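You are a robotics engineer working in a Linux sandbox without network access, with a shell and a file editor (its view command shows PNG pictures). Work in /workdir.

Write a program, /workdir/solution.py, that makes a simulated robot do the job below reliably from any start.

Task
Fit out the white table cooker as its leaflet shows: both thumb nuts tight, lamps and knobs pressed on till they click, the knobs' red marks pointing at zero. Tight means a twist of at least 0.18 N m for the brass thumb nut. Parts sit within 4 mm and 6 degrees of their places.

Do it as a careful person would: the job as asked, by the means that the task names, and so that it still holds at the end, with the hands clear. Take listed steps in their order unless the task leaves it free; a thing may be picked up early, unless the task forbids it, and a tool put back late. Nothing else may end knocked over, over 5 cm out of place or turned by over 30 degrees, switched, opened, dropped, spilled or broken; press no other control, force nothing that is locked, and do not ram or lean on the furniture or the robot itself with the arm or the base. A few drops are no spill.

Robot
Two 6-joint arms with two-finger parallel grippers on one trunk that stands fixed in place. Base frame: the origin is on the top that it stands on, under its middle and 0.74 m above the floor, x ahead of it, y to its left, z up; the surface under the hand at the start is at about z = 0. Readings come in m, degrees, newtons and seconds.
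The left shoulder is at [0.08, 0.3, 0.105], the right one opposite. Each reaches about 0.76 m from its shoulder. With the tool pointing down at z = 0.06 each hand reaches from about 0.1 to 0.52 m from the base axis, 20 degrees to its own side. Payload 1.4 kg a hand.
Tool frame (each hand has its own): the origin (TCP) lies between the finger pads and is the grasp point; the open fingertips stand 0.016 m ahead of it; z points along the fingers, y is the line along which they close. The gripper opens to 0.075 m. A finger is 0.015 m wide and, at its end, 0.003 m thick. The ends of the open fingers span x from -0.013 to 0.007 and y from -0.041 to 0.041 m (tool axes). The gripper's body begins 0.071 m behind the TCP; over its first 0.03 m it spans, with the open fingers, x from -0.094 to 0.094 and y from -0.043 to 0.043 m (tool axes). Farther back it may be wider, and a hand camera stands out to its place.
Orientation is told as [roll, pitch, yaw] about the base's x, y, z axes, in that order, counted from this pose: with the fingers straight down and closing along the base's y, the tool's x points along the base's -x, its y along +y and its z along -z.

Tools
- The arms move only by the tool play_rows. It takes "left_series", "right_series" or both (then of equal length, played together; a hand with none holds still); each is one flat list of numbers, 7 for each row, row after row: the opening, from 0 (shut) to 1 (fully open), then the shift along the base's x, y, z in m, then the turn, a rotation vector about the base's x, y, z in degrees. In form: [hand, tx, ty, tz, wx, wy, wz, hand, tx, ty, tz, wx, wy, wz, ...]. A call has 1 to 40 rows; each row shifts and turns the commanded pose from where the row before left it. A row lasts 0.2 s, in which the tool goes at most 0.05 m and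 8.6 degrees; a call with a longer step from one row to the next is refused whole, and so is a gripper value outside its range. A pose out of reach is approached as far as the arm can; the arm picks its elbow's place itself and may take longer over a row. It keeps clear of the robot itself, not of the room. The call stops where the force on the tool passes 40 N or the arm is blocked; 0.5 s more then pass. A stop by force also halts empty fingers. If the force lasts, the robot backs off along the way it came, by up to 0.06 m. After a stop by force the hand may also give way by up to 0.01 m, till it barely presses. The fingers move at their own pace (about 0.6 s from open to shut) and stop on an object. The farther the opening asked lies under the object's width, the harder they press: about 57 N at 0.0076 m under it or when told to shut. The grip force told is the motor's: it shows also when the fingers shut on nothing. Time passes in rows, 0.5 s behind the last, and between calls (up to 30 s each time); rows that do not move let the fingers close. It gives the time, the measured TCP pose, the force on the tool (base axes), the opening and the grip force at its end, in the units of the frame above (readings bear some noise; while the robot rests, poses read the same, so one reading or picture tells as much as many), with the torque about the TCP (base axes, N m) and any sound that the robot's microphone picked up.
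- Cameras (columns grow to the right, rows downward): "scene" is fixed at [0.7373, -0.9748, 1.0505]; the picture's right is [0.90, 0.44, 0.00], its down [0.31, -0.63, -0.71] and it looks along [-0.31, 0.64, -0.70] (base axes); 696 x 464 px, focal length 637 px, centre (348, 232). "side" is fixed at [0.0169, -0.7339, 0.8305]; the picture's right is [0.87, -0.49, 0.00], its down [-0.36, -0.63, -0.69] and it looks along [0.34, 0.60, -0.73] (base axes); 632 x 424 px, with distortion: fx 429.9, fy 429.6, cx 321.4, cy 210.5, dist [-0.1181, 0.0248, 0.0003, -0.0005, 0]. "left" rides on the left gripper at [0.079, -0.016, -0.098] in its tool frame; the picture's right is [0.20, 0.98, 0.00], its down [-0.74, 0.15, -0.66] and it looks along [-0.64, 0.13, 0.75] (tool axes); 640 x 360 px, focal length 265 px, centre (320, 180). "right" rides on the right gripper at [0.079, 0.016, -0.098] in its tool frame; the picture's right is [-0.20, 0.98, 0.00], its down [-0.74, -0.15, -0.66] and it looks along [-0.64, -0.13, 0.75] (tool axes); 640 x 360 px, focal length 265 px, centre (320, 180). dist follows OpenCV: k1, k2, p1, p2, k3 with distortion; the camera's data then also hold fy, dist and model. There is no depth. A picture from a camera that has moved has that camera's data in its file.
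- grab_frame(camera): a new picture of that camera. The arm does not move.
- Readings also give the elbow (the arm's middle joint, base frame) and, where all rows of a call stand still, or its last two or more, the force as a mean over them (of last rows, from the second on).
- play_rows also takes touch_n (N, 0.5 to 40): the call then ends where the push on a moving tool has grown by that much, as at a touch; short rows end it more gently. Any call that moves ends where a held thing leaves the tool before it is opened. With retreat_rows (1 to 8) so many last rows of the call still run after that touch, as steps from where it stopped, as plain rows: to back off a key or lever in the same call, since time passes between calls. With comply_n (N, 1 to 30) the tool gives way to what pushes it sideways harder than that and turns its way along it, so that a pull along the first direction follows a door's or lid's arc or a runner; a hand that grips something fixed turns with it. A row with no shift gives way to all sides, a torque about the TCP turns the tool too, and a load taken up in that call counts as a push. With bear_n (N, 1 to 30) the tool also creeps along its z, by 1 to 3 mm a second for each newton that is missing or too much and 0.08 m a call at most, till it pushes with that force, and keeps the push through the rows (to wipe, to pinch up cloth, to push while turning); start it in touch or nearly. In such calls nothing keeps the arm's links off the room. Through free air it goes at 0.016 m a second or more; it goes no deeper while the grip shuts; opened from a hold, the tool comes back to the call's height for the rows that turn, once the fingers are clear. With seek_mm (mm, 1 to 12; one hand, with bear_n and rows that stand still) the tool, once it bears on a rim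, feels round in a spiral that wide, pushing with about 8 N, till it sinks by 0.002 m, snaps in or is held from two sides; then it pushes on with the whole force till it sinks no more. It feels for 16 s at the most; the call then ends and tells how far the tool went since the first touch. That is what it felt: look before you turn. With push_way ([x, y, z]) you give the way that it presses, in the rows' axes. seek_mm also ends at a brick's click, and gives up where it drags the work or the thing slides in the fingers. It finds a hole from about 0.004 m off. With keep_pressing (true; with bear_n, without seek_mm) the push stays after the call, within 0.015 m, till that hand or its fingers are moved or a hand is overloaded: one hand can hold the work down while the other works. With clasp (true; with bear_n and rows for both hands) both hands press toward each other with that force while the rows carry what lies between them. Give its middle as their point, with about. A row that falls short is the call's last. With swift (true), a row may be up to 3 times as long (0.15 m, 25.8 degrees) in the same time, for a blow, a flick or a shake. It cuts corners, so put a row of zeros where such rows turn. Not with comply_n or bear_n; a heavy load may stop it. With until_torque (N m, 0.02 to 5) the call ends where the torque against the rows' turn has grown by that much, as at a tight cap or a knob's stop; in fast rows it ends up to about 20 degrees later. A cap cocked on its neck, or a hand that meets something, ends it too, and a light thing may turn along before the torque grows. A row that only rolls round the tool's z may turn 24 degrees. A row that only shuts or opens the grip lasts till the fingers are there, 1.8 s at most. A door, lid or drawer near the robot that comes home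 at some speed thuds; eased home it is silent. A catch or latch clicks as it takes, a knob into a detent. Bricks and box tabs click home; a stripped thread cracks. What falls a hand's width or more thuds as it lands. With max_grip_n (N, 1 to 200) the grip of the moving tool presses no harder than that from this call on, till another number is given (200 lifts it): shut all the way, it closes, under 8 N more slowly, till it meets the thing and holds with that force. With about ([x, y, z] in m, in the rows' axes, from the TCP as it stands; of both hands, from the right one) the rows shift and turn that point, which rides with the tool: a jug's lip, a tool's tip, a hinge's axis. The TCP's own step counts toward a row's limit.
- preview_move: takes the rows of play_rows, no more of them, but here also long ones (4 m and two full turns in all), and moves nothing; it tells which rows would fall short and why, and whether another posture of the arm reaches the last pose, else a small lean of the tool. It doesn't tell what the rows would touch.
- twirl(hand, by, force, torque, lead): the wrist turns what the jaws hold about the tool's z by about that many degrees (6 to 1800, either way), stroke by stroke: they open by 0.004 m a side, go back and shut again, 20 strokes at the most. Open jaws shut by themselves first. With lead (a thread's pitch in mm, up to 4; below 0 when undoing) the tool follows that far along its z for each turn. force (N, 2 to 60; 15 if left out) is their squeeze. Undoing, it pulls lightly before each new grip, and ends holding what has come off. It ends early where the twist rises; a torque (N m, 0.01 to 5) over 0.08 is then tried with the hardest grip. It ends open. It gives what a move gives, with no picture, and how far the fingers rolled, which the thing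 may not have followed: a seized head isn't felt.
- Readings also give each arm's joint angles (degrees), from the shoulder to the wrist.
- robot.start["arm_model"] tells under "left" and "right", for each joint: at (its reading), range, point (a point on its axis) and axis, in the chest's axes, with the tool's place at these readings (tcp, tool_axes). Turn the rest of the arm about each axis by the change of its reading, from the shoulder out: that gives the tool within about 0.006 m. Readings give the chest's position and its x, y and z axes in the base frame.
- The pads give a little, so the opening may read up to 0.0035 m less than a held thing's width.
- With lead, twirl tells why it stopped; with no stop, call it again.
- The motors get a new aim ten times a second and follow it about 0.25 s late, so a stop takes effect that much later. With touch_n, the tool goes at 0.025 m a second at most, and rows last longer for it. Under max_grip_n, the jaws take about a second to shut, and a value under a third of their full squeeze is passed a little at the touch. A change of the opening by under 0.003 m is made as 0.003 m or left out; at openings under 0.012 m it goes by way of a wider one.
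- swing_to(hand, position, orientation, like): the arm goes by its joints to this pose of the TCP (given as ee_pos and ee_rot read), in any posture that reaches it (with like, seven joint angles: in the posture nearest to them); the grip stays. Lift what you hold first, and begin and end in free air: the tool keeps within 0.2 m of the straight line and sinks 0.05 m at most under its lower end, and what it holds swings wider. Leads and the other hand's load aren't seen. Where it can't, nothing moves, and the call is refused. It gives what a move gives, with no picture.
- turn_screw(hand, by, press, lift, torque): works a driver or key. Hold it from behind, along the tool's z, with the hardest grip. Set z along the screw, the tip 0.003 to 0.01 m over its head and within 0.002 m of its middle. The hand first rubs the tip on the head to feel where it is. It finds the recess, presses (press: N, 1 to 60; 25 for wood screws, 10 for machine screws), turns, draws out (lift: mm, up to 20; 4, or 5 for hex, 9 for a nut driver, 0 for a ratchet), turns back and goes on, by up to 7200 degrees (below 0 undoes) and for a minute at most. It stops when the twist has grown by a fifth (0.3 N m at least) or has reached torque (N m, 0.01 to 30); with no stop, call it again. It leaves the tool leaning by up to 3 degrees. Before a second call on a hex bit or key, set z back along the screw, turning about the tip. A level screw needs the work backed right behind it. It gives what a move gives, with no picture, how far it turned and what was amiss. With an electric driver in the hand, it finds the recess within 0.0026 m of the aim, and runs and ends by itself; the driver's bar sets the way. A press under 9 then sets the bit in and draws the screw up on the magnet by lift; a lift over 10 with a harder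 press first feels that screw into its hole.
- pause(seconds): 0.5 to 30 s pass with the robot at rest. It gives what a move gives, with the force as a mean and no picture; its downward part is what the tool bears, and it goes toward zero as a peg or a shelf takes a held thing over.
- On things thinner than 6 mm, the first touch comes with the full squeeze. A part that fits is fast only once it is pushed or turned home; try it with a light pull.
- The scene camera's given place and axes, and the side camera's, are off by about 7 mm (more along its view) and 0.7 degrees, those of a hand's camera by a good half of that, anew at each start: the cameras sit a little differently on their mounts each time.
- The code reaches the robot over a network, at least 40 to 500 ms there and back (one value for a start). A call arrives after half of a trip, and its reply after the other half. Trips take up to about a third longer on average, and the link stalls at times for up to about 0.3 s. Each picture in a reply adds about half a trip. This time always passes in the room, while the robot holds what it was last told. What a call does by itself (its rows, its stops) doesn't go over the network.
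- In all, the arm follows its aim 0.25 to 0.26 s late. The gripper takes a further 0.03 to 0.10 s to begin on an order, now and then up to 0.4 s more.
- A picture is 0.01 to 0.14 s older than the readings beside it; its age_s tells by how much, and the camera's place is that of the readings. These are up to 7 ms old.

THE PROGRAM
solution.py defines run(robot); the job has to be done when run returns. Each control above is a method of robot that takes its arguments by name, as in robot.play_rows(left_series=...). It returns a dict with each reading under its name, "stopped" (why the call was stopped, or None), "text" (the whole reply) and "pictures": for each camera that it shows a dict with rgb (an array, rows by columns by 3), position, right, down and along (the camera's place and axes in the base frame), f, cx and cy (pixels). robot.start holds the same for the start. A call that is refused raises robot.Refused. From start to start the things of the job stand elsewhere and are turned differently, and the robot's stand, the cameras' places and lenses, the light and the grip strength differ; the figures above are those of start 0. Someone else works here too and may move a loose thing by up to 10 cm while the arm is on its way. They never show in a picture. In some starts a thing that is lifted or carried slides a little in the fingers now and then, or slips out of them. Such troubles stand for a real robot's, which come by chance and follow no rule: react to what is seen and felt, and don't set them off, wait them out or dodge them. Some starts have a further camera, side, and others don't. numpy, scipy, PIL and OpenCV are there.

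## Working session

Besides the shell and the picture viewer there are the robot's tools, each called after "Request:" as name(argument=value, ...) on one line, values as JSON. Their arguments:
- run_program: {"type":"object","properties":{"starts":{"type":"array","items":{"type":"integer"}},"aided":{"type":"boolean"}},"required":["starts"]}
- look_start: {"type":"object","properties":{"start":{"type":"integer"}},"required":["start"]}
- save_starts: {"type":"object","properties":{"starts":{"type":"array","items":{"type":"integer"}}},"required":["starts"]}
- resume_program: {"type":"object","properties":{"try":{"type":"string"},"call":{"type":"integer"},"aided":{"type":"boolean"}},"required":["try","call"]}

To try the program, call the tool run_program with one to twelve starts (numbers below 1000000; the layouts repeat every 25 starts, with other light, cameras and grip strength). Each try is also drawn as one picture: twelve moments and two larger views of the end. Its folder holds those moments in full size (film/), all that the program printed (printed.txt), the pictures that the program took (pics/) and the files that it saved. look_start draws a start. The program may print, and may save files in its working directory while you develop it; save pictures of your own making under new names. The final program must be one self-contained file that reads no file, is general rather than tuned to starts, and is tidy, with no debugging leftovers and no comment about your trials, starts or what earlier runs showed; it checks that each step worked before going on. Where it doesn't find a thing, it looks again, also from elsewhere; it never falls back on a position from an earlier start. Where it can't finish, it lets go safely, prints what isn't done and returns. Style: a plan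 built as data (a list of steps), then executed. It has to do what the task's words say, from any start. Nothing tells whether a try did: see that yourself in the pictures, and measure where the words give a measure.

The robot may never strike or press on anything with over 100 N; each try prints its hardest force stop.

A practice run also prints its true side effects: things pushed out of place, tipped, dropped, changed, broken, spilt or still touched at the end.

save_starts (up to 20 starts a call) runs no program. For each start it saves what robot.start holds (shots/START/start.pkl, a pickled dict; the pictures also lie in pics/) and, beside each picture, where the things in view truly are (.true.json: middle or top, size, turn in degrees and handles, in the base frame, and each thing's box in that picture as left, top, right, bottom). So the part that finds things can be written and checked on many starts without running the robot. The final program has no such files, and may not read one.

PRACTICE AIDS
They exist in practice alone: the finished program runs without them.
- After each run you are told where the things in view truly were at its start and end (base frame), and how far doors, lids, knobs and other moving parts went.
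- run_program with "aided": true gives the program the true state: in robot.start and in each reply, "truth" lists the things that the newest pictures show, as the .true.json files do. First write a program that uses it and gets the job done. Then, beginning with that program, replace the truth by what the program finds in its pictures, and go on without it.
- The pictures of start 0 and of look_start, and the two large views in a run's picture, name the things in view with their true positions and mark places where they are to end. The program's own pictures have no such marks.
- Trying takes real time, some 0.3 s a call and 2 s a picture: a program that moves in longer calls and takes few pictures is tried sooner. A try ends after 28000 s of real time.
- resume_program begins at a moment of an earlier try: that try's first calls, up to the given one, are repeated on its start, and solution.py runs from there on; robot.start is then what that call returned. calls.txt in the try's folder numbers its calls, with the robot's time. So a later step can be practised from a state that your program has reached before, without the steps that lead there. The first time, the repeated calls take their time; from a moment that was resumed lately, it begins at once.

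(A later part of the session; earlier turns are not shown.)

```bash
cd /workdir; cat src/d_models.py src/e_vision.py
```

```text
# ------------------------------------------------------------------------------------------------
# The things, in millimetres
# ------------------------------------------------------------------------------------------------

# Cross-sections of a finger from the tip back: z, camera side, far side, thickness at each of the two.
FINGER = np.array([[14.2, 6.2, -5.3, 2.7, 2], [-8.5, 5.8, -23.6, 6.7, 4], [-25, 7, -34.2, 11.2, 6],
                   [-42.5, 6.4, -49.2, 20.4, 8], [-56, 9, -62, 23, 10], [-68, 15, -94, 24, 12]])


def gripper_solids(width):
    """The fingers and what the hand's own camera sees of the body, in the tool frame."""
    half = width / 2 / MM
    solids = [box((-60, 22), (-48, 48), (-92, -66), "finger", step=FAR)]
    for s in (1, -1):
        rings = [np.array([(back, s * half, z), (front, s * half, z), (front, s * (half + thick), z),
                           (back, s * (half + thin), z)]) * MM for z, front, back, thick, thin in FINGER]
        solids += [Solid(a, b, "finger") for a, b in zip(rings, rings[1:])]
        solids.append(box((-60, 17), sorted((s * (half - 40), s * (half + 31))), (-76, -62), "finger", step=FAR))
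    return solids


REGULATOR_AT, CAPACITOR_AT, TERMINAL_AT, ELEMENT_AT, STUD_AT = (106, 98), (66, 0), (-112, 0), (-14, 98), (106, 166)
LAMP_AT = 28
PEGS_AT = [(ELEMENT_AT[0] + 52 * math.cos(a * DEG), s * ELEMENT_AT[1] + 52 * math.sin(a * DEG))
           for s in (1, -1) for a in (120, 240, 0)]


def pan_solids():
    solids = [box((-142, 142), (-202, 202), (5, 8), "floor", step=FAR)]
    pockets = [(CAPACITOR_AT, 8.5, 14, 8.4), (TERMINAL_AT, 12, 22, 10.3)]
    for s in (1, -1):
        solids += [box(sorted((s * 143, s * 140)), (-203, 203), (5, 29), "wall", top="rim", step=5 * MM),
                   box((-143, 143), sorted((s * 203, s * 200)), (5, 29), "wall", top="rim", step=5 * MM),
                   drum(8, (8, 36.2), "steel", (STUD_AT[0], s * STUD_AT[1]), sides=6, top="shine"),
                   drum(2.5, (36.2, 53), "shine", (STUD_AT[0], s * STUD_AT[1]), sides=10)]
        solids += [drum(3, (8, 42), "steel", (-110.4, s * ELEMENT_AT[1] + y), sides=10, top="shine")
                   for y in (-23.5, 23.5)]
        for angle in (45, 135, 225, 315):
            place = shift(ELEMENT_AT[0] * MM, s * ELEMENT_AT[1] * MM) @ turn(EZ, angle * DEG)
            stem, flare = box((84, 85.5), (-6, 6), (8, 34), "steel"), box((87.7, 89), (-6, 6), (0, 39), "steel")
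            solids += [stem.at(place), Solid(stem.high, flare.high, "shine").at(place)]
        pockets.append(((REGULATOR_AT[0], s * REGULATOR_AT[1]), 18, 22, 10.4))
    for ((x, y), wide, long, mouth), s in itertools.product(pockets, (1, -1)):
        solids.append(box((x - wide - 2.6, x + wide + 2.6), sorted((y + s * long, y + s * (long + 2.6))), (8, 14),
                          "black", step=2.1 * MM))
        solids += [box(sorted((x + r * wide, x + r * (wide + 2.6))), sorted((y + s * mouth, y + s * (long + 2.6))),
                       (8, 14), "black", step=2.1 * MM) for r in (1, -1)]
    return solids + [drum(3.5, (8, 18.5), "steel", at, sides=10, top="shine") for at in PEGS_AT]


def board_solids(long, wide):
    return [box((-long, long), (-wide, wide), (0, 7.6), "edge", top="board", step=6 * MM)]


def rack_solids():
    """The board with the holder for the lamps and the pegs for the springs."""
    solids = board_solids(174.5, 99.5) + [box((71.4, 165.8), (55.1, 84.8), (7, 28), "edge", top="board", step=3 * MM)]
    for x in (94, 146):
        solids.append(drum(5.6, (11, 28.1), "bore", (x, 70), sides=10, hollow=True))
        solids += [drum(3.2, (7, 16), "edge", (x, y), top="board", sides=10) for y in (-70, -24, 22)]
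    return solids


def rest_solids():
    return board_solids(28, 197) + [box((-22, 22), (y - 9, y + 9), (7, 24), "edge") for y in (-130, 130)]


def bench_solids():
    """The bench top, with its origin on the front edge."""
    return [box((-1000, 0), (-1000, 1000), (-40, 0), "table", step=10 * MM)]


def stand_solids():
    """The robot's own pole, and the plates and feet of its arms."""
    solids = [drum(57, (0, 45), "liner", step=FAR), drum(40, (45, 400), "liner", step=FAR)]
    for y in (-300, 300):
        solids += [box((22, 98), (y - 100, y + 100), (0, 6), "panel", step=FAR),
                   drum(48, (6, 160), "finger", (60, y), step=FAR)]
    return solids


def regulator_solids():
    solids = [box((-16.8, 16.8), (-20.8, 20.8), (0, 17.2), "case"),
              box((-16.8, 16.8), (-20.8, 20.8), (17.2, 23), "mirror", top="plate"),
              box((7.4, 16.4), (-19.8, 19.8), (22, 23.1), "blue"), box((15, 16.9), (-16, 16), (5, 13.6), "blue"),
              drum(3, (23, 46.5), "mirror", sides=10, top="shine")]
    return solids + [box((-13.8, -12.8), (y - 3, y + 3), (23, 26), "brass") for y in (-13.8, 13.8)]


def terminal_solids():
    solids = [box((-10.8, 10.8), (-20.8, 20.8), (0, 18.6), "white")]
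    for y in (-13, 0, 13):
        solids += [drum(3.3, (18, 18.9), "brass", (0, y), sides=10),
                   drum(2.8, (-10.9, 10.9), "black", (-7.8, y), sides=10).at(turn(EY, 90 * DEG))]
    return solids


def element_solids():
    solids = hoop(68.6, 80.7, (8.7, 27.2), "liner", top="ring", step=4 * MM)
    solids += hoop(80.7, 82.6, (0, 19), "mirror", step=4 * MM)
    return solids + [drum(80, (0, 8.7), "coil", step=FAR), box((-105.2, -84.4), (-17.8, 17.8), (6, 24.4), "ceramic"),
                     box((-102.2, -87.4), (-14.8, 14.8), (24, 24.9), "lid"),
                     box((-69, 25), (-1.6, 1.6), (17, 20), "rim", step=4 * MM)]


def panel_solids():
    solids = [box((-28, 28), (-185, 185), (0, 3), "panel", step=4 * MM)]
    for s, paint in ((-1, "orange"), (1, "red")):
        solids += [drum(11.3, (2, 3.1), paint, (0, s * LAMP_AT)), drum(5.5, (2, 3.2), "bore", (0, s * LAMP_AT)),
                   drum(4.9, (2, 3.1), "bore", (0, s * REGULATOR_AT[1]), sides=12),
                   drum(3.5, (2, 3.1), "bore", (0, s * STUD_AT[1]), sides=10)]
    return solids


def nut_solids():
    return [drum(13.1, (5, 14), "brass", sides=20), drum(6.2, (0, 5), "brass"),
            drum(2.6, (-0.1, 14.1), "bore", sides=10)]


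def lamp_solids(paint, side):
    return [drum(3.3, (0, 4), "black", taper=-1.4, sides=12), drum(4.7, (4, 17), "black", sides=12),
            drum(7.6, (17, 19), "mirror"), drum(6.9, (19, 26.8), side, top=paint),
            drum(6.9, (26.8, 27.8), paint, taper=0.8)]


def knob_solids():
    return [drum(16.9, (0, 16.2), "white", taper=0.4, sides=24), box((-16, -1.7), (-1.45, 1.45), (17.3, 17.5), "red"),
            box((-17.1, -14), (-1.45, 1.45), (4, 15.8), "red"), drum(3.2, (-0.1, 1), "bore", sides=10)]


class Kind:
    """A sort of thing: its shape, the turns that leave it the same, how it may lie and how it may be held.

    ups are its own directions that may point up at rest; rests those with which it may be put down.
    A pinch is a point (mm), the direction along which the fingers close on it, the width there, and how far past
    the point their tips may reach. lean is how far from upright the fingers may come at it, in degrees.
    alike are the moves that keep its outline; the paints in marks, seen against those in plain, tell them apart.
    """

    def __init__(self, name, solids, same=1, either_end=False, is_round=False, ups=(EZ,), pinches=(), mass=0.0,
                 alike=(), marks=(), plain=(), rests=None, lean=180):
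        self.name, self.shape, self.is_round, self.mass = name, Shape(solids), is_round, mass
        self.ups = [unit(up) for up in ups]
        self.rests = [unit(up) for up in rests or ups]
        self.stands = any(up[2] > 0.99 for up in self.rests)
        self.spins, self.squeeze = same > 2, 200 if mass else 30
        turns = [turn(EZ, 2 * math.pi * k / same) for k in range(same)]
        flip = frame(None, self.shape.middle) @ turn(EX, math.pi) @ frame(None, -self.shape.middle)
        self.same = np.array(turns + [flip @ T for T in turns] * either_end)
        self.skin = self.shape.skin(300 if self.shape.reach > 0.05 else 100)
        self.feet = self.shape.points[::len(self.shape.points) // 120 + 1]
        self.alike, self.height = np.array(alike), self.shape.corners[:, 2].max()
        if marks:
            dense = self.shape.skin(600)
            marked = np.isin(dense[2], [PAINT[name] for name in marks])
            self.marks, self.plain = [column[marked] for column in dense], np.array([PAINT[name] for name in plain])
        if not pinches:
            return
        grasps = []
        angles = np.arange(-lean, min(lean + 1, 180), 7.5)
        for (point, closing, width, depths), sense, angle in itertools.product(pinches, (1, -1), angles * DEG):
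            across = sense * unit(closing)
            along = rot(across * angle) @ (EX if closing[2] else -EZ)
            grasps += [(frame(np.c_[np.cross(across, along), across, along],
                              np.array(point) * MM + along * (depth * MM - FINGERTIP)), width * MM, depth * MM)
                       for depth in depths]
        self.grasps, self.widths, self.depths = map(np.array, zip(*grasps))

    def resting(self, up, yaw=0.0, spin=0.0):
        """Its frames, for arrays of angles, with the middle above the origin and the lowest corner at height 0."""
        tipped = swing(up, EZ)
        T = np.zeros(np.shape(yaw) + (4, 4))
        T[..., :3, :3] = about_axis(2, yaw) @ tipped @ about_axis(2, spin + 0 * yaw)
        T[..., :2, 3] = -(T[..., :3, :3] @ self.shape.middle)[..., :2]
        T[..., 2, 3], T[..., 3, 3] = -(self.shape.corners @ tipped[2]).min(), 1
        return T


def all_round(radius, height, width, depths, count):
    """Pinches at equal angles about a thing's axis."""
    return [((radius * math.cos(a), radius * math.sin(a), height), (math.cos(a), math.sin(a), 0), width, depths)
            for a in np.arange(count) * (2 if radius else 1) * math.pi / count]


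def turns_about(axis, count, height=0.0):
    """Turns at equal angles about an axis through a point of a thing's own z axis."""
    return [shift(z=height * MM) @ turn(axis, 2 * math.pi * k / count) @ shift(z=-height * MM) for k in range(count)]


FINGERTIP = 15 * MM
PAN, BOARD, RACK = Kind("pan", pan_solids()), Kind("board", board_solids(173, 105)), Kind("rack", rack_solids())
REST, STAND, BENCH = Kind("rest", rest_solids()), Kind("stand", stand_solids()), Kind("bench", bench_solids())
SPRING = Kind("support spring", [drum(7.2, (0, 19.8), "spring")], 24, True, True, (EZ, EX),
              [((0, 0, 10), EY, 15, (3, 7)), ((0, 0, 14), EY, 15, (3, 7)), ((0, 0, 10), EZ, 20, (2,))])
CAPACITOR = Kind("capacitor", [box((-7.4, 7.4), (-12.9, 12.9), (0, 22), "yellow")], 2, True, False, (EZ, EX, EY),
                 [((0, 0, z), way, width, (3, 7)) for z in (11, 15) for way, width in ((EX, 15), (EY, 26))]
                 + [((0, 0, 11), EZ, 22, (2,))])
TERMINAL = Kind("terminal block", terminal_solids(), 2, ups=(EZ, EX, EY, -EZ),
                pinches=[((0, 0, z), way, width, (3, 7)) for z in (10, 14) for way, width in ((EX, 22), (EY, 42))]
                + [((0, 0, 9.5), EZ, 19, (2,))],
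                alike=turns_about(EY, 4, 9.3), marks=("brass", "black"), plain=("white",))
REGULATOR = Kind("energy regulator", regulator_solids(), ups=(EZ, EX, -EX, EY, -EY),
                 pinches=[((0, 0, z), way, width, (3, 7)) for z in (12, 16) for way, width in ((EX, 34), (EY, 42))],
                 alike=turns_about(EZ, 2), marks=("blue",), plain=("case", "plate", "mirror"))
ELEMENT = Kind("element", element_solids(), is_round=True, mass=0.3, lean=15,
               pinches=[pinch for pinch in all_round(75.5, 19, 14, (3.5,), 24) if pinch[0][0] > -60],
               alike=turns_about(EZ, 120), marks=("lid",), plain=("table", "board", "ring", "coil", "panel"))
PANEL = Kind("control panel", panel_solids(), mass=0.17, lean=30,
             pinches=[((0, y, 1.5), EX, 56, (6, 9)) for y in (-50, -25, 0, 25, 50)],
             alike=[shift(y=y * MM) @ T for y in range(-150, 151, 3) for T in turns_about(EZ, 2)],
             marks=("orange", "red"), plain=("panel",))
NUT = Kind("thumb nut", nut_solids(), 24, False, True, (EZ, -EZ, EX, (5, 0, 7)),
           [((0, 0, 9.5), EY, 26, (3, 6)), ((0, 0, 7), EY, 26, (2,)), ((0, 0, 7), EZ, 14, (2,))],
           rests=(EZ, -EZ, EX))
LAMPS = {paint: Kind(paint + " lamp", lamp_solids(paint, side), 24, False, True, (EZ, -EZ, (5, 0, 1)),
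                     [((0, 0, 23), EY, 15, (3, 5)), ((0, 0, 21.5), EY, 15, (3,))], rests=(-EZ, (5, 0, 1)))
         for paint, side in (("orange", "amber"), ("red", "ruby"))}
KNOB = Kind("knob", knob_solids(), 1, False, True, (EZ, -EZ, EX),
            all_round(0, 9.5, 34, (3, 7), 12) + [((0, 0, 8.1), EZ, 17, (2,))],
            alike=[A @ B for A in turns_about(EX, 2, 8.1) for B in turns_about(EZ, 90)],
            marks=("red", "bore"), plain=("white",))


# ------------------------------------------------------------------------------------------------
# Pictures, and fitting shapes to their edges
# ------------------------------------------------------------------------------------------------

def contrast_table():
    """For each pair of paints: the colour direction that tells them apart, the step along it, its certainty."""
    spread = [np.outer(c, c) * shade ** 2 + np.eye(3) * ((tint * c.mean()) ** 2 + 16)
              for c, shade, tint in zip(COLOUR, SHADE, 0.075 + 0.3 * WARMTH)]
    count = len(COLOUR)
    direction, step, sure = np.zeros((count, count, 3)), np.zeros((count, count)), np.zeros((count, count))
    for a, b in itertools.product(range(count), repeat=2):
        change = COLOUR[b] - COLOUR[a]
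        best = np.linalg.solve(spread[a] + spread[b], change)
        sure[a, b] = math.sqrt(best @ change)
        direction[a, b] = unit(best if sure[a, b] > 1 else np.ones(3))
        step[a, b] = direction[a, b] @ change if sure[a, b] > 1 else 45
    return direction, step, sure


def tones(rgb):
    """Log brightness, warmth and greenness of colours."""
    r, g, b = np.moveaxis(np.log(rgb + np.float32(12)), -1, 0)
    return np.stack([(r + g + b) / 3, r - b, g - (r + b) / 2], -1)


TONE_LOW, TONE_STEP, TONE_COUNT = np.array([2.5, -1.4, -0.7]), np.array([0.1, 0.025, 0.0125]), np.array([32, 144, 112])


def likelihood_table():
    """Log likelihood of each tone under each paint, with long tails and a floor."""
    grid = TONE_LOW + (np.indices(TONE_COUNT).reshape(3, -1).T + 0.5) * TONE_STEP
    table = []
    for usual, spread, warming in zip(tones(COLOUR), np.c_[SHADE, WARMTH, GREENNESS], WARMING):
        off = grid - usual
        off[:, 2] -= off[:, 1] * usual[2] * usual[1] / (usual[1] ** 2 + 0.1)
        off[:, 1] -= warming * off[:, 0]
        density = (1 + np.sum((off / spread) ** 2, 1) / 8) ** -5.5 / spread.prod()
        table.append(np.log(density + 0.6).astype(np.float32))
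    table[PAINT["room"]] = np.max([table[PAINT[name]] for name in ("room", "table", "board", "edge")], 0)
    return np.array(table)


DIRECTION, STEP, SURE = contrast_table()
LIKELY = likelihood_table()
CREASED = [PAINT[name] for name in ("white", "yellow", "ceramic", "brass")]
MIRRORS = [PAINT[name] for name in ("steel", "shine", "wall", "mirror")]


def camera_frame(picture):
    axes = Rotation.from_matrix(np.c_[picture["right"], picture["down"], picture["along"]])
    return frame(axes.as_matrix(), picture["position"])


class View:
    """A hand camera's picture with the posture in which it was taken."""

    def __init__(self, arm, picture, way, width):
        self.arm, self.way, self.width = arm, way.copy(), width
        self.q = arm.solve(camera_frame(picture) @ inv(arm.mount_drawn))
        self.image = cv2.GaussianBlur(np.ascontiguousarray(picture["rgb"], np.uint8), (0, 0), 0.6)
        self.size = np.array(self.image.shape[1::-1])
        self.focal, self.centre = picture["f"], np.array([picture["cx"], picture["cy"]]) - 0.5
        self.refresh()

    def refresh(self):
        """Takes over the arm's present calibration and masks the gripper."""
        self.tool = self.arm.tool(self.q, self.way)
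        self.frame = self.tool @ self.arm.mount
        self.eye = self.frame[:3, 3]
        mask = np.zeros(self.image.shape[:2], np.uint8)
        for solid in gripper_solids(self.width):
            corners = self.project(apply(self.tool, np.vstack([solid.low, solid.high])))
            cv2.fillConvexPoly(mask, cv2.convexHull(np.round(corners).clip(-3000, 3000).astype(np.int32)), 1)
        self.gripper = mask > 0
        self.blocked = cv2.dilate(mask, np.ones((7, 7), np.uint8)) > 0

    def project(self, X):
        local = (X - self.eye) @ self.frame[:3, :3]
        return local[..., :2] / np.maximum(local[..., 2:], 0.005) * self.focal + self.centre

    def rays(self, uv):
        return unit(np.concatenate([(uv - self.centre) / self.focal, uv[..., :1] * 0 + 1], -1) @ self.frame[:3, :3].T)

    def inside(self, uv, border=3):
        return np.all((uv >= border) & (uv < self.size - 1 - border), -1)

    def shows(self, uv, border=3):
        """Which places lie in the picture and clear of the gripper."""
        at = np.round(uv).clip(0, self.size - 1).astype(int)
        return self.inside(uv, border) & ~self.blocked[at[..., 1], at[..., 0]]

    def colours(self, uv):
        flat = uv.reshape(-1, 2).astype(np.float32)
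        padded = np.resize(flat, (len(flat) // 1024 + 1, 1024, 2))
        found = cv2.remap(self.image, padded, None, cv2.INTER_LINEAR, borderMode=cv2.BORDER_REPLICATE)
        return found.reshape(-1, 3)[:len(flat)].reshape(uv.shape[:-1] + (3,)) * self.arm.white


def bare_table(_view, rays):
    """Stands in for the surroundings where nothing is known of them."""
    return np.full(len(rays), FAR), np.full(len(rays), PAINT["table"])


class Edges:
    """The edge samples of a shape in one view, each matched with the picture's nearest fitting edge."""

    def __init__(self, view, shape, T, around=bare_table, masked=True):
        self.view = view
        uv = view.project(apply(T, shape.points))
        k, cross, inner, outer = shape.outline(apply(inv(T), view.eye), view.shows(uv) if masked else view.inside(uv))
        X = apply(T, shape.points[k])
        cross = cross @ T[:3, :3].T
        distance = np.linalg.norm(X - view.eye, axis=1)
        depth, paint = around(view, unit(X - view.eye + cross * 0.7 * MM))
        outer = np.where(outer < 0, paint, outer)
        weight = np.where(inner == outer, 0.4 * np.isin(inner, CREASED), np.where(SURE[inner, outer] > 1, 1.0, 0.2))
        weight[np.isin(inner, MIRRORS)] *= 0.3
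        use = (depth > distance - 2.5 * MM) & (weight > 0)
        self.index, self.inner, self.outer, self.trust = k[use], inner[use], outer[use], weight[use]
        self.points, self.tangents, self.cross = shape.points[self.index], shape.tangents[self.index], cross[use]

    def match(self, T, reach):
        """Searches up to reach pixels across each sample."""
        view, X = self.view, apply(T, self.points)
        uv = view.project(X)
        along = unit(view.project(X + self.tangents @ T[:3, :3].T * 1e-4) - uv)
        normal = along[:, ::-1] * [-1, 1]
        normal *= np.sign(np.sum(normal * (view.project(X + self.cross * 1e-4) - uv), 1))[:, None]
        offsets = np.arange(-reach - 1, reach + 1.01, 0.5)
        line = uv[:, None] + offsets[:, None] * normal[:, None]
        profile = view.colours(line + np.array([-1.0, 0, 1])[:, None, None, None] * along[:, None]).mean(0)
        profile = np.einsum("nsc,nc->ns", profile, DIRECTION[self.inner, self.outer])
        slope = profile[:, 2:] - profile[:, :-2]
        slope = np.where(SURE[self.inner, self.outer][:, None] > 1, slope, np.abs(slope))
        enough = np.clip(0.13 * STEP[self.inner, self.outer], 4, 20)[:, None]
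        before, here, after = slope[:, :-2], slope[:, 1:-1], slope[:, 2:]
        offsets = offsets[2:-2]
        merit = np.where((here >= before) & (here > after), np.minimum(here, enough + 0.3 * here), 0)
        j = (merit * np.exp(-0.5 * (offsets / reach) ** 2)).argmax(1)
        i = np.arange(len(j))
        a, b, c = before[i, j], here[i, j], after[i, j]
        offset = offsets[j] + (0.25 * (a - c) / np.minimum(a - 2 * b + c, -1e-6)).clip(-0.5, 0.5)
        self.normal, self.target = normal, uv + offset[:, None] * normal
        self.weight = self.trust * np.clip(merit[i, j] / enough[:, 0], 0, 1) ** 2

    def misfit(self, T):
        """Pixels between samples and their matches, and their change with a step of the pose."""
        view, X = self.view, apply(T, self.points)
        uv = view.project(X)
        depth = (X - view.eye) @ view.frame[:3, 2]
        pull = np.c_[self.normal * view.focal, -np.sum(self.normal * (uv - view.centre), 1)]
        pull = pull @ view.frame[:3, :3].T / depth[:, None]
        return np.sum((uv - self.target) * self.normal, 1), np.c_[pull, np.cross(X - T[:3, 3], pull)]


class Fit:
    """A shape's pose fitted to views; support is the share of its edges that the pictures bear out."""

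    def __init__(self, shape, T, views, firmness, reaches, around=bare_table, prior=None, masked=True):
        prior = T if prior is None else prior
        drawn_at = None
        for reach in reaches:
            if drawn_at is None or np.any(np.abs(gap(T, drawn_at)) > np.repeat([1.5 * MM, 3 * DEG], 3)):
                self.edges = [Edges(view, shape, T, around, masked) for view in views]
                self.edges, drawn_at = [e for e in self.edges if len(e.points) > 3], T
            for e in self.edges:
                e.match(T, reach)
            for _ in range(3):
                H, g = np.zeros((6, 6)), np.zeros(6)
                for e in self.edges:
                    misfit, slopes = e.misfit(T)
                    weight = e.weight / (1 + (misfit / max(reach / 3, 0.8)) ** 2) ** 2 / max(1, reach / 3) ** 2
                    H += slopes.T @ (slopes * weight[:, None])
                    g += slopes.T @ (weight * misfit)
                T = moved(T, -np.linalg.solve(H + firmness, g + firmness @ gap(T, prior)))
        self.pose, self.information = T, H
        self.count = sum(e.trust.sum() for e in self.edges)
        borne = sum(np.sum(e.weight * np.exp(-0.5 * e.misfit(T)[0] ** 2)) for e in self.edges)
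        self.support = borne / (self.count + 1e-9)


def sighting(view, shape, T, doubt, reaches, guess=np.zeros(6), **options):
    """Where the camera truly was, told by a shape at the known pose T: frame, information and the fit."""
    lever = np.eye(6)
    lever[:3, 3:] = np.cross(np.eye(3), T[:3, 3] - view.eye).T
    back = np.linalg.inv(lever)
    firmness = back.T @ np.linalg.inv(doubt) @ back
    fit = Fit(shape, moved(T, -lever @ guess), [view], firmness, reaches, prior=T, **options)
    return T @ inv(fit.pose) @ view.frame, lever.T @ fit.information @ lever / 0.8 ** 2, fit
```

```bash
cd /workdir; cat src/f_world.py
```

```text
# ------------------------------------------------------------------------------------------------
# What is known of the bench
# ------------------------------------------------------------------------------------------------

class Thing:
    def __init__(self, kind, pose):
        self.kind, self.pose = kind, pose
        self.slot, self.sure, self.failed_grasps = None, False, []

    @property
    def middle(self):
        return apply(self.pose, self.kind.shape.middle)

    def cast(self, eye, rays):
        return self.kind.shape.cast(apply(inv(self.pose), eye), rays @ self.pose[:3, :3])[:2]

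    def met_by(self, eye, rays):
        """Indices of the rays that come near it."""
        to = self.middle - eye
        inside = to @ to - self.kind.shape.reach ** 2
        return np.arange(len(rays)) if inside < 0 else np.flatnonzero(rays @ to > math.sqrt(inside))


def cast_at(things, eye, rays):
    """Distance and paint of what each ray meets among these things."""
    depth, paint = np.full(len(rays), FAR), np.full(len(rays), PAINT["room"])
    for thing in things:
        k = thing.met_by(eye, rays)
        if len(k):
            distance, colour = thing.cast(eye, rays[k])
            nearer = distance < depth[k]
            depth[k[nearer]], paint[k[nearer]] = distance[nearer], colour[nearer]
    return depth, paint


def among(things):
    """The surroundings, as Fit takes them."""
    return lambda view, rays: cast_at(things, view.eye, rays)


class Terrain:
    """Heights of things on a grid of millimetres, plain and with margins."""

    CORNER, CELLS = np.array([-0.1, -0.72]), np.array([760, 1440])

    def __init__(self, things):
        self.top = np.full(self.CELLS, -0.3, np.float32)
        solids = [(apply(thing.pose, np.vstack([s.low, s.high])), min if s.hollow else max)
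                  for thing in things for s in thing.kind.shape.solids]
        for corners, level in sorted(solids, key=lambda solid: solid[0][:, 2].max()):
            outline = cv2.convexHull(np.round((corners[:, 1::-1] - self.CORNER[::-1]) / MM * 8).astype(np.int32))
            cv2.fillConvexPoly(self.top, outline, float(level(corners[:, 2])), cv2.LINE_8, 3)
        self.near = cv2.dilate(self.top, np.ones((3, 3), np.uint8))
        self.wide = cv2.dilate(self.near, disc(4))
        self.cruise = np.maximum(self.wide, 40 * MM)
        self.under = cv2.erode(self.top, np.ones((9, 9), np.uint8))
        self.firm = np.maximum(cv2.dilate(self.under, np.ones((9, 9), np.uint8)), 0)

    def cell(self, X):
        at = np.nan_to_num((X[..., :2] - self.CORNER) / MM + 0.5).astype(int).clip(0, self.CELLS - 1)
        return at[..., 0], at[..., 1]

    def height(self, X):
        return self.top[self.cell(X)]

    def ground(self, X):
        """Height of what would bear a thing there: pegs and thin walls do not count."""
        return self.firm[self.cell(X)]

    def float_of(self, kind, poses):
        """How far a thing would drop from each of these poses."""
        X = kind.feet @ np.swapaxes(poses[:, :3, :3], 1, 2) + poses[:, None, :3, 3]
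        return (X[..., 2] - self.ground(X)).min(1)


def grid(centre, half, step, z=0.0):
    """Points over a rectangle, as an array of rows and columns."""
    axes = [np.linspace(c - h, c + h, int(2 * h / step) + 1) for c, h in zip(centre, half)]
    return np.stack(np.meshgrid(*axes, [z], indexing="ij"), -1)[:, :, 0]


def disc(radius):
    return cv2.getStructuringElement(cv2.MORPH_ELLIPSE, (2 * radius + 1,) * 2)


class Scene:
    """A view, and what the known things would show in it."""

    STEP = 3

    def __init__(self, view, things):
        self.view = view
        tone = ((tones(view.image * view.arm.white) - TONE_LOW) / TONE_STEP).astype(int).clip(0, TONE_COUNT - 1)
        self.tone = np.ravel_multi_index(np.moveaxis(tone, -1, 0), TONE_COUNT).astype(np.int32)
        light = np.log(view.image.mean(-1, dtype=np.float32) + 12)
        ripple = cv2.morphologyEx(light, cv2.MORPH_CLOSE, disc(2)) - cv2.morphologyEx(light, cv2.MORPH_OPEN, disc(2))
        self.rough = cv2.GaussianBlur(ripple, (0, 0), 1.5) > 0.048
        columns, rows = (np.arange(self.STEP // 2, n + self.STEP // 2, self.STEP) for n in view.size)
        self.rays = view.rays(np.stack(np.meshgrid(columns, rows), -1).astype(float)).reshape(-1, 3)
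        self.grid = len(rows), len(columns)
        self.depth, self.paint = cast_at(things, view.eye, self.rays)

    def add(self, thing):
        depth, paint = cast_at([thing], self.view.eye, self.rays)
        nearer = depth < self.depth + 2 * MM
        self.depth[nearer], self.paint[nearer] = depth[nearer], paint[nearer]

    def look_up(self, X, paints, plain=None):
        """For points: whether they would show, and how much better paints there explain the picture.

        They are held against the known things, or else against plain paints. A spring must also look ribbed.
        """
        view = self.view
        uv = np.round(view.project(X)).astype(int)
        u, v = uv[..., 0].clip(0, view.size[0] - 1), uv[..., 1].clip(0, view.size[1] - 1)
        cell = v // self.STEP * self.grid[1] + u // self.STEP
        sight = X - view.eye
        shown = (u == uv[..., 0]) & (v == uv[..., 1]) & ~view.blocked[v, u]
        shown &= np.einsum("...c,...c", sight, sight) < (self.depth[cell] + 4 * MM) ** 2
        tone, known = self.tone[v, u], self.paint[cell]
        without = LIKELY[known, tone] if plain is None else LIKELY[plain[:, None, None], tone].max(0) - 2
        ribs = np.where(self.rough[v, u], 3 * (known == PAINT["floor"]), -12).astype(np.float32)
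        return shown, LIKELY[paints, tone] + ribs * (paints == PAINT["spring"]) - without


def evidence(kind, poses, scenes, marks=False):
    """For an array of poses: how much better the thing, or its marks, explain the pictures; and its area in them."""
    points, normals, paints, areas = kind.marks if marks else kind.skin
    R = np.swapaxes(poses[:, :3, :3], 1, 2)
    X, N = points @ R + poses[:, None, :3, 3], normals @ R
    gain, area = np.zeros(len(poses)), np.zeros(len(poses))
    for scene in scenes:
        shown, better = scene.look_up(X, paints, kind.plain if marks else None)
        facing = np.einsum("pnc,pc->pn", N, unit(scene.view.eye - X.mean(1))).clip(0) * areas * shown
        gain += np.sum(facing * better.clip(-6, 6), 1)
        area += facing.sum(1)
    return gain, area


def best_views(views, point, count, reach=0.0):
    """The views that show a point most closely."""
    shown = [v for v in views if (point - v.eye) @ v.frame[:3, 2] > 0.03 and norm(point - v.eye) < 0.4
             and (v.shows(v.project(point), 8) or reach > 0.05 and v.inside(v.project(point), -100))]
    return sorted(shown, key=lambda v: norm(point - v.eye))[:count]


def guess_pose(kind, up, centre, radius, scenes, terrain, rng, yaw=math.pi, lift=0.0, uneven=False):
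    """The likeliest resting pose near a place, on the terrain or at a given height, by ever closer random tries."""
    count = int(np.clip((1 if kind.spins and abs(up[2]) > 0.99 else 3) * 250 * radius / kind.shape.reach, 150, 1500))
    rolls = kind.is_round and not kind.spins and abs(up[2]) < 0.9
    limits = np.array([radius, radius, yaw, math.pi * rolls, 0, 0, 0])
    tries = np.r_[centre[:2], np.zeros(5)] + rng.uniform(-1, 1, (count, 7)) * limits
    spread = limits * [0.25, 0.25, 0.1, 0.1, 0, 0, 0]
    if uneven and lift:
        spread[4:] = 2 * DEG, 2 * DEG, 6 * MM
    elif uneven:
        spread[4:6] = 8 * DEG
        tries[:, 4:6] = rng.normal(0, 14 * DEG, (count, 2))
    for round_ in range(7 if uneven else 4):
        poses = kind.resting(up, tries[:, 2], tries[:, 3])
        middle = poses[:, :3, :3] @ kind.shape.middle + poses[:, :3, 3]
        poses[:, :3, :3] = about_axis(0, tries[:, 4]) @ about_axis(1, tries[:, 5]) @ poses[:, :3, :3]
        middle += np.c_[tries[:, :2], tries[:, 6] + (lift or terrain.ground(tries))]
        poses[:, :3, 3] = middle - poses[:, :3, :3] @ kind.shape.middle
        if uneven and not lift:
            poses[:, 2, 3] -= terrain.float_of(kind, poses) + 0.5 * MM
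        gain = evidence(kind, poses, scenes)[0]
        order = np.argsort(-gain)[:max(12 >> round_, 3)]
        kept = tries[order]
        noise = rng.normal(size=(70, 7)) * spread * (0.75 if uneven else 0.5) ** round_
        tries = np.vstack([kept, np.resize(kept, (70, 7)) + noise])
    return gain[order[0]], poses[order[0]]


def firm_in(anchor, T, shift_sd, turn_sd):
    """Information matrix that holds T within these deviations, as measured at and along another frame."""
    lever = np.eye(6)
    lever[:3, 3:] = np.cross(np.eye(3), anchor[:3, 3] - T[:3, 3]).T
    lever = np.kron(np.eye(2), anchor[:3, :3].T) @ lever
    return lever.T @ stiffness(shift_sd, turn_sd) @ lever


def firm_at(kind, T, shift_sd, turn_sd):
    return firm_in(shift(*apply(T, kind.shape.middle)), T, shift_sd, turn_sd)


def laid_down(kind, T, terrain):
    """The resting pose next to T, how far T is turned and lifted from it, and whether the ground there is even."""
    up = T[2, :3]
    ups = [S[:3, :3] @ u for S in kind.same for u in kind.ups]
    if kind.is_round:
        ups = [np.r_[unit(up[:2] + 1e-9) * norm(u[:2]), u[2]] for u in ups]
    rest = max(ups, key=lambda u: u @ up)
    middle = apply(T, kind.shape.middle)
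    R = swing(T[:3, :3] @ rest, EZ) @ T[:3, :3]
    level = frame(R, middle - R @ kind.shape.middle)
    corners = apply(level, kind.shape.corners)
    drop = corners[:, 2].min() - terrain.ground(middle)
    even = np.ptp(terrain.near[terrain.cell(corners)].clip(0)) < MM
    return shift(z=-drop) @ level, angle_between(rest, up), drop, even


def pin_down(kind, T, scenes, things, terrain):
    """Fits a thing's edges freely, and again at rest if it turns out to be so. Also tells how plausible that is."""
    around, views = among(things), [scene.view for scene in scenes]
    firmness = firm_at(kind, T, [4 * MM, 4 * MM, 2.5 * MM], [6 * DEG, 6 * DEG, 10 * DEG])
    fit = Fit(kind.shape, T, views, firmness, (8, 5, 3) if kind.shape.reach > 0.05 else (4, 3, 2), around)
    if len(kind.alike):
        poses = fit.pose @ kind.alike
        T = poses[evidence(kind, poses, scenes, marks=True)[0].argmax()]
        firmness = firm_at(kind, T, [4 * MM, 4 * MM, 2.5 * MM], [6 * DEG, 6 * DEG, 10 * DEG])
        fit = Fit(kind.shape, T, views, firmness, (5, 3, 2) if kind.shape.reach > 0.05 else (3, 2, 2), around)
    level, tilt, drop, even = laid_down(kind, fit.pose, terrain)
    if kind is not PANEL and (even or tilt < 14 * DEG) and abs(drop) < 4 * MM:
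        firmness = firm_at(kind, level, [3 * MM, 3 * MM, 0.15 * MM], [0.1 * DEG, 0.1 * DEG, 8 * DEG])
        at_rest = Fit(kind.shape, level, views, firmness, (3, 2), around)
        if at_rest.support > fit.support - (0.2 if even else 0.1):
            return at_rest, 1.0
    corners = apply(fit.pose, kind.shape.corners)
    sunk = (terrain.under[terrain.cell(corners)] - corners[:, 2]).max()
    afloat = (corners[:, 2] - terrain.wide[terrain.cell(corners)]).min() * (kind is not PANEL)
    return fit, (0.8 if even else 0.95) / (1 + (max(sunk - MM, afloat - MM, 0) / (4 * MM)) ** 2)


def borne_out(kind, fit, scenes):
    """How much a fitted thing explains of the pictures; 0 if they do not bear it out."""
    gain, area = (value[0] for value in evidence(kind, fit.pose[None], scenes))
    if TRACE > 1: print("   try", kind.name, (apply(fit.pose, kind.shape.middle) / MM).round(), fit.pose[2, :3].round(2), "gain %.0f mean %.2f support %.2f count %.0f" % (gain * 1e6, gain / (area + 1e-9), fit.support, fit.count))
    least = 0.2 if kind is SPRING and gain > 3 * area else 0.35
    return gain * (0.6 + fit.support) if fit.support > least and gain > 0.8 * area and fit.count > 20 else 0.0


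def marks_belie(kind, T, scene):
    """Whether a thing's marks plainly show that it is turned otherwise than its outline lets it seem."""
    if not len(kind.alike):
        return False
    gain, area = evidence(kind, T @ np.vstack([np.eye(4)[None], kind.alike]), [scene], marks=True)
    if TRACE: trace("marks", kind.name, "own %.0f/%.0f best %.0f/%.0f" % (gain[0] * 1e6, area[0] * 1e6, gain.max() * 1e6, area[gain.argmax()] * 1e6))
    return gain.max() > 3 * area[gain.argmax()] and gain[0] < min(0, gain.max() - (8 * MM) ** 2)


def mark_angle(view, T):
    """By how much the red mark on a knob's top is turned from where frame T has it; None if it does not show."""
    angle = 0.0
    for _ in range(3):
        spots = grid((-9 * MM, 0), (5 * MM, 4.5 * MM), 0.3 * MM, KNOB.height)
        uv = view.project(apply(T @ turn(EZ, angle), spots))
        redness = view.colours(uv) @ [1, -0.5, -0.5]
        redness = (redness - np.median(redness) - 0.3 * np.ptp(redness, axis=1, keepdims=True)).clip(0)
        clear = view.shows(uv).all(1) & (redness.max(1) > 12)
        if clear.mean() < 0.7:
            return None
        middles = np.sum(redness * spots[..., 1], 1)[clear] / redness.sum(1)[clear]
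        angle += math.atan(np.polyfit(spots[clear, 0, 0], middles, 1)[0])
    return angle


def track(kind, T, firmness, scene, things, expected=False):
    """Follows a thing in one picture from where it is believed to be; None if it is not there.

    A thing that is expected there need not stand out in colour, so long as its edges show.
    """
    rng = np.random.default_rng(0)
    root = np.linalg.cholesky(np.linalg.inv(firmness))
    tries = rng.normal(0, 1.5, (300, 6))
    for round_ in range(4):
        steps = tries @ root.T
        poses = np.tile(T, (len(tries), 1, 1))
        poses[:, :3, :3] = Rotation.from_rotvec(steps[:, 3:]).as_matrix() @ T[:3, :3]
        poses[:, :3, 3] += steps[:, :3]
        gain = sum(evidence(kind, poses, [scene], marks)[0] for marks in {False, kind is KNOB})
        order = np.argsort(np.sum(tries ** 2, 1) / 2 - gain / (4 * MM) ** 2)[:6]
        noise = rng.normal(0, 0.6 ** (round_ + 1), (90, 6))
        tries = np.vstack([tries[order], np.resize(tries[order], (90, 6)) + noise])
    reaches = (8, 5, 3, 2) if kind.shape.reach > 0.05 else (4, 3, 2)
    fits = [Fit(kind.shape, start, [scene.view], firmness, reaches, among(things), T) for start in (T, poses[order[0]])]
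    for fit in fits:
        gain, area = evidence(kind, fit.pose[None], [scene])
        fit.likeness, step = gain[0] / (area[0] + 1e-9), gap(fit.pose, T)
        fit.merit = fit.support + 0.1 * fit.likeness - 0.01 * step @ firmness @ step
    fit = max(fits, key=lambda fit: fit.merit)
    if TRACE: trace("track", kind.name, "sup %.2f/%.2f n %.0f mean %.1f merit %.2f" % (fits[0].support, fits[1].support, fit.count, fit.likeness, fit.merit), "moved", mmdeg(gap(fit.pose, T)), show(scene.view, [Thing(kind, fit.pose)]))
    outlined = fit.support > 0.7 and fit.count > 40 or expected and fit.support > 0.45 and fit.likeness > -1
    return fit if outlined or fit.support > 0.25 and fit.likeness > 0.2 else None


def identify(kinds, spot, scenes, things, terrain, rng, believed=None):
    """The thing of one of these kinds that the pictures show at a spot, or None."""
    guesses = []
    for kind in kinds:
        near = [scenes[view] for view in best_views(scenes, spot, 4, kind.shape.reach)]
        reach = kind.shape.reach
        step = reach < 0.05 and np.ptp(terrain.ground(grid(spot[:2], (reach, reach), reach / 4))) > 3 * MM
        for up, uneven in itertools.product(kind.ups, {False, step}):
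            lift = 24 * MM * (kind is PANEL)
            guesses.append((*guess_pose(kind, up, spot, 0.75 * reach, near, terrain, rng, math.pi, lift, uneven), kind))
    guesses.sort(key=lambda guess: -guess[0])
    if believed is not None:
        guesses.insert(0, (max(guesses[0][0], 1e-9), believed, kinds[0]))
    best, best_merit = None, 0.0
    for gain, T, kind in guesses[:6]:
        if gain <= 0 or gain < 0.6 * guesses[0][0]:
            break
        count = 8 if kind.shape.reach > 0.05 else 5
        close = [scenes[view] for view in best_views(scenes, apply(T, kind.shape.middle), count, kind.shape.reach)]
        fit, plausible = pin_down(kind, T, close, things, terrain)
        near = [scenes[view] for view in best_views(scenes, spot, 4, kind.shape.reach)]
        merit = plausible * borne_out(kind, fit, near)
        if merit > best_merit:
            best, best_merit = Thing(kind, fit.pose), merit
            if TRACE: best.support = fit.support; best.mean = np.divide(*evidence(kind, fit.pose[None], close))[0]
    return best


def strangeness(paints, spots, scenes):
    """For each paint and spot: how much better that paint there explains the pictures than the known things do."""
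    total, count = np.zeros((len(paints),) + spots.shape[:-1]), np.zeros(spots.shape[:-1])
    for scene in scenes:
        framed = scene.view.inside(scene.view.project(spots), 0)
        shown, better = scene.look_up(spots[framed], paints[:, None])
        weight = 0.05 * shown / np.sum((spots[framed] - scene.view.eye) ** 2, -1)
        total[:, framed] += weight * better.clip(-4, 4)
        count[framed] += weight
    return total / (count + 0.7)


def search(wanted, views, things, centre, half):
    """Finds things of the wanted kinds where the pictures show something that is not yet explained."""
    rng = np.random.default_rng(len(views))
    terrain = Terrain(things)
    scenes = {view: Scene(view, things) for view in views}
    wanted, things, found = list(wanted), list(things), []
    floor = grid(centre, half, 3 * MM)
    on_bench = np.abs(ndimage.maximum_filter(terrain.height(floor), 3)) < 0.08
    on_bench &= (floor[..., 0] > 0.115) & (np.abs(floor[..., 1]) < 0.65)
    floor[..., 2] = terrain.ground(floor)
    spots = np.stack([floor + [0, 0, 7 * MM], floor + [0, 0, 21 * MM]])
    for big in (True, False):
        tried, misses, by_paint = ~on_bench, 0, None
        while misses < (4 if big else 12):
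            kinds = [kind for kind in dict.fromkeys(wanted) if (kind.shape.reach > 0.05) == big]
            if not kinds:
                break
            if by_paint is None:
                paints = np.unique(np.concatenate([kind.skin[2] for kind in kinds]))
                by_paint = strangeness(paints, spots, scenes.values())
            strange = by_paint.max(0)
            strength = ndimage.uniform_filter(strange, (1, 15, 15) if big else (1, 3, 3))
            wide, close = (ndimage.uniform_filter(strange.clip(0), (1, n, n), mode="nearest") for n in (31, 19))
            sprawl = (1.6 * wide - 0.6 * close) * (not big)
            peak = np.unravel_index(np.argmax((strength - 2 * sprawl) * ~tried), strength.shape)
            if strength[peak] < 0.5 or tried[peak[1:]]:
                break
            window = ndimage.uniform_filter(by_paint[:, peak[0]], (1, 3, 3))[(slice(None), *peak[1:])]
            likely = [kind for kind in kinds if window[np.isin(paints, kind.skin[2])].max() > 0.4 * strength[peak]]
            thing = identify(likely, spots[peak], scenes, things, terrain, rng)
            distance = np.linalg.norm(floor - floor[peak[1:]], axis=-1)
            tried |= distance < (40 if big else 9) * MM
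            if TRACE > 1: print("peak", (spots[peak] / MM).round(), round(strength[peak], 1), thing and thing.kind.name)
            if thing:
                wanted.remove(thing.kind)
                things.append(thing)
                found.append(thing)
                by_paint = None
                for scene in scenes.values():
                    scene.add(thing)
            else:
                misses += 1
                tried |= distance < 12 * MM * sprawl[peak]
    return found
```

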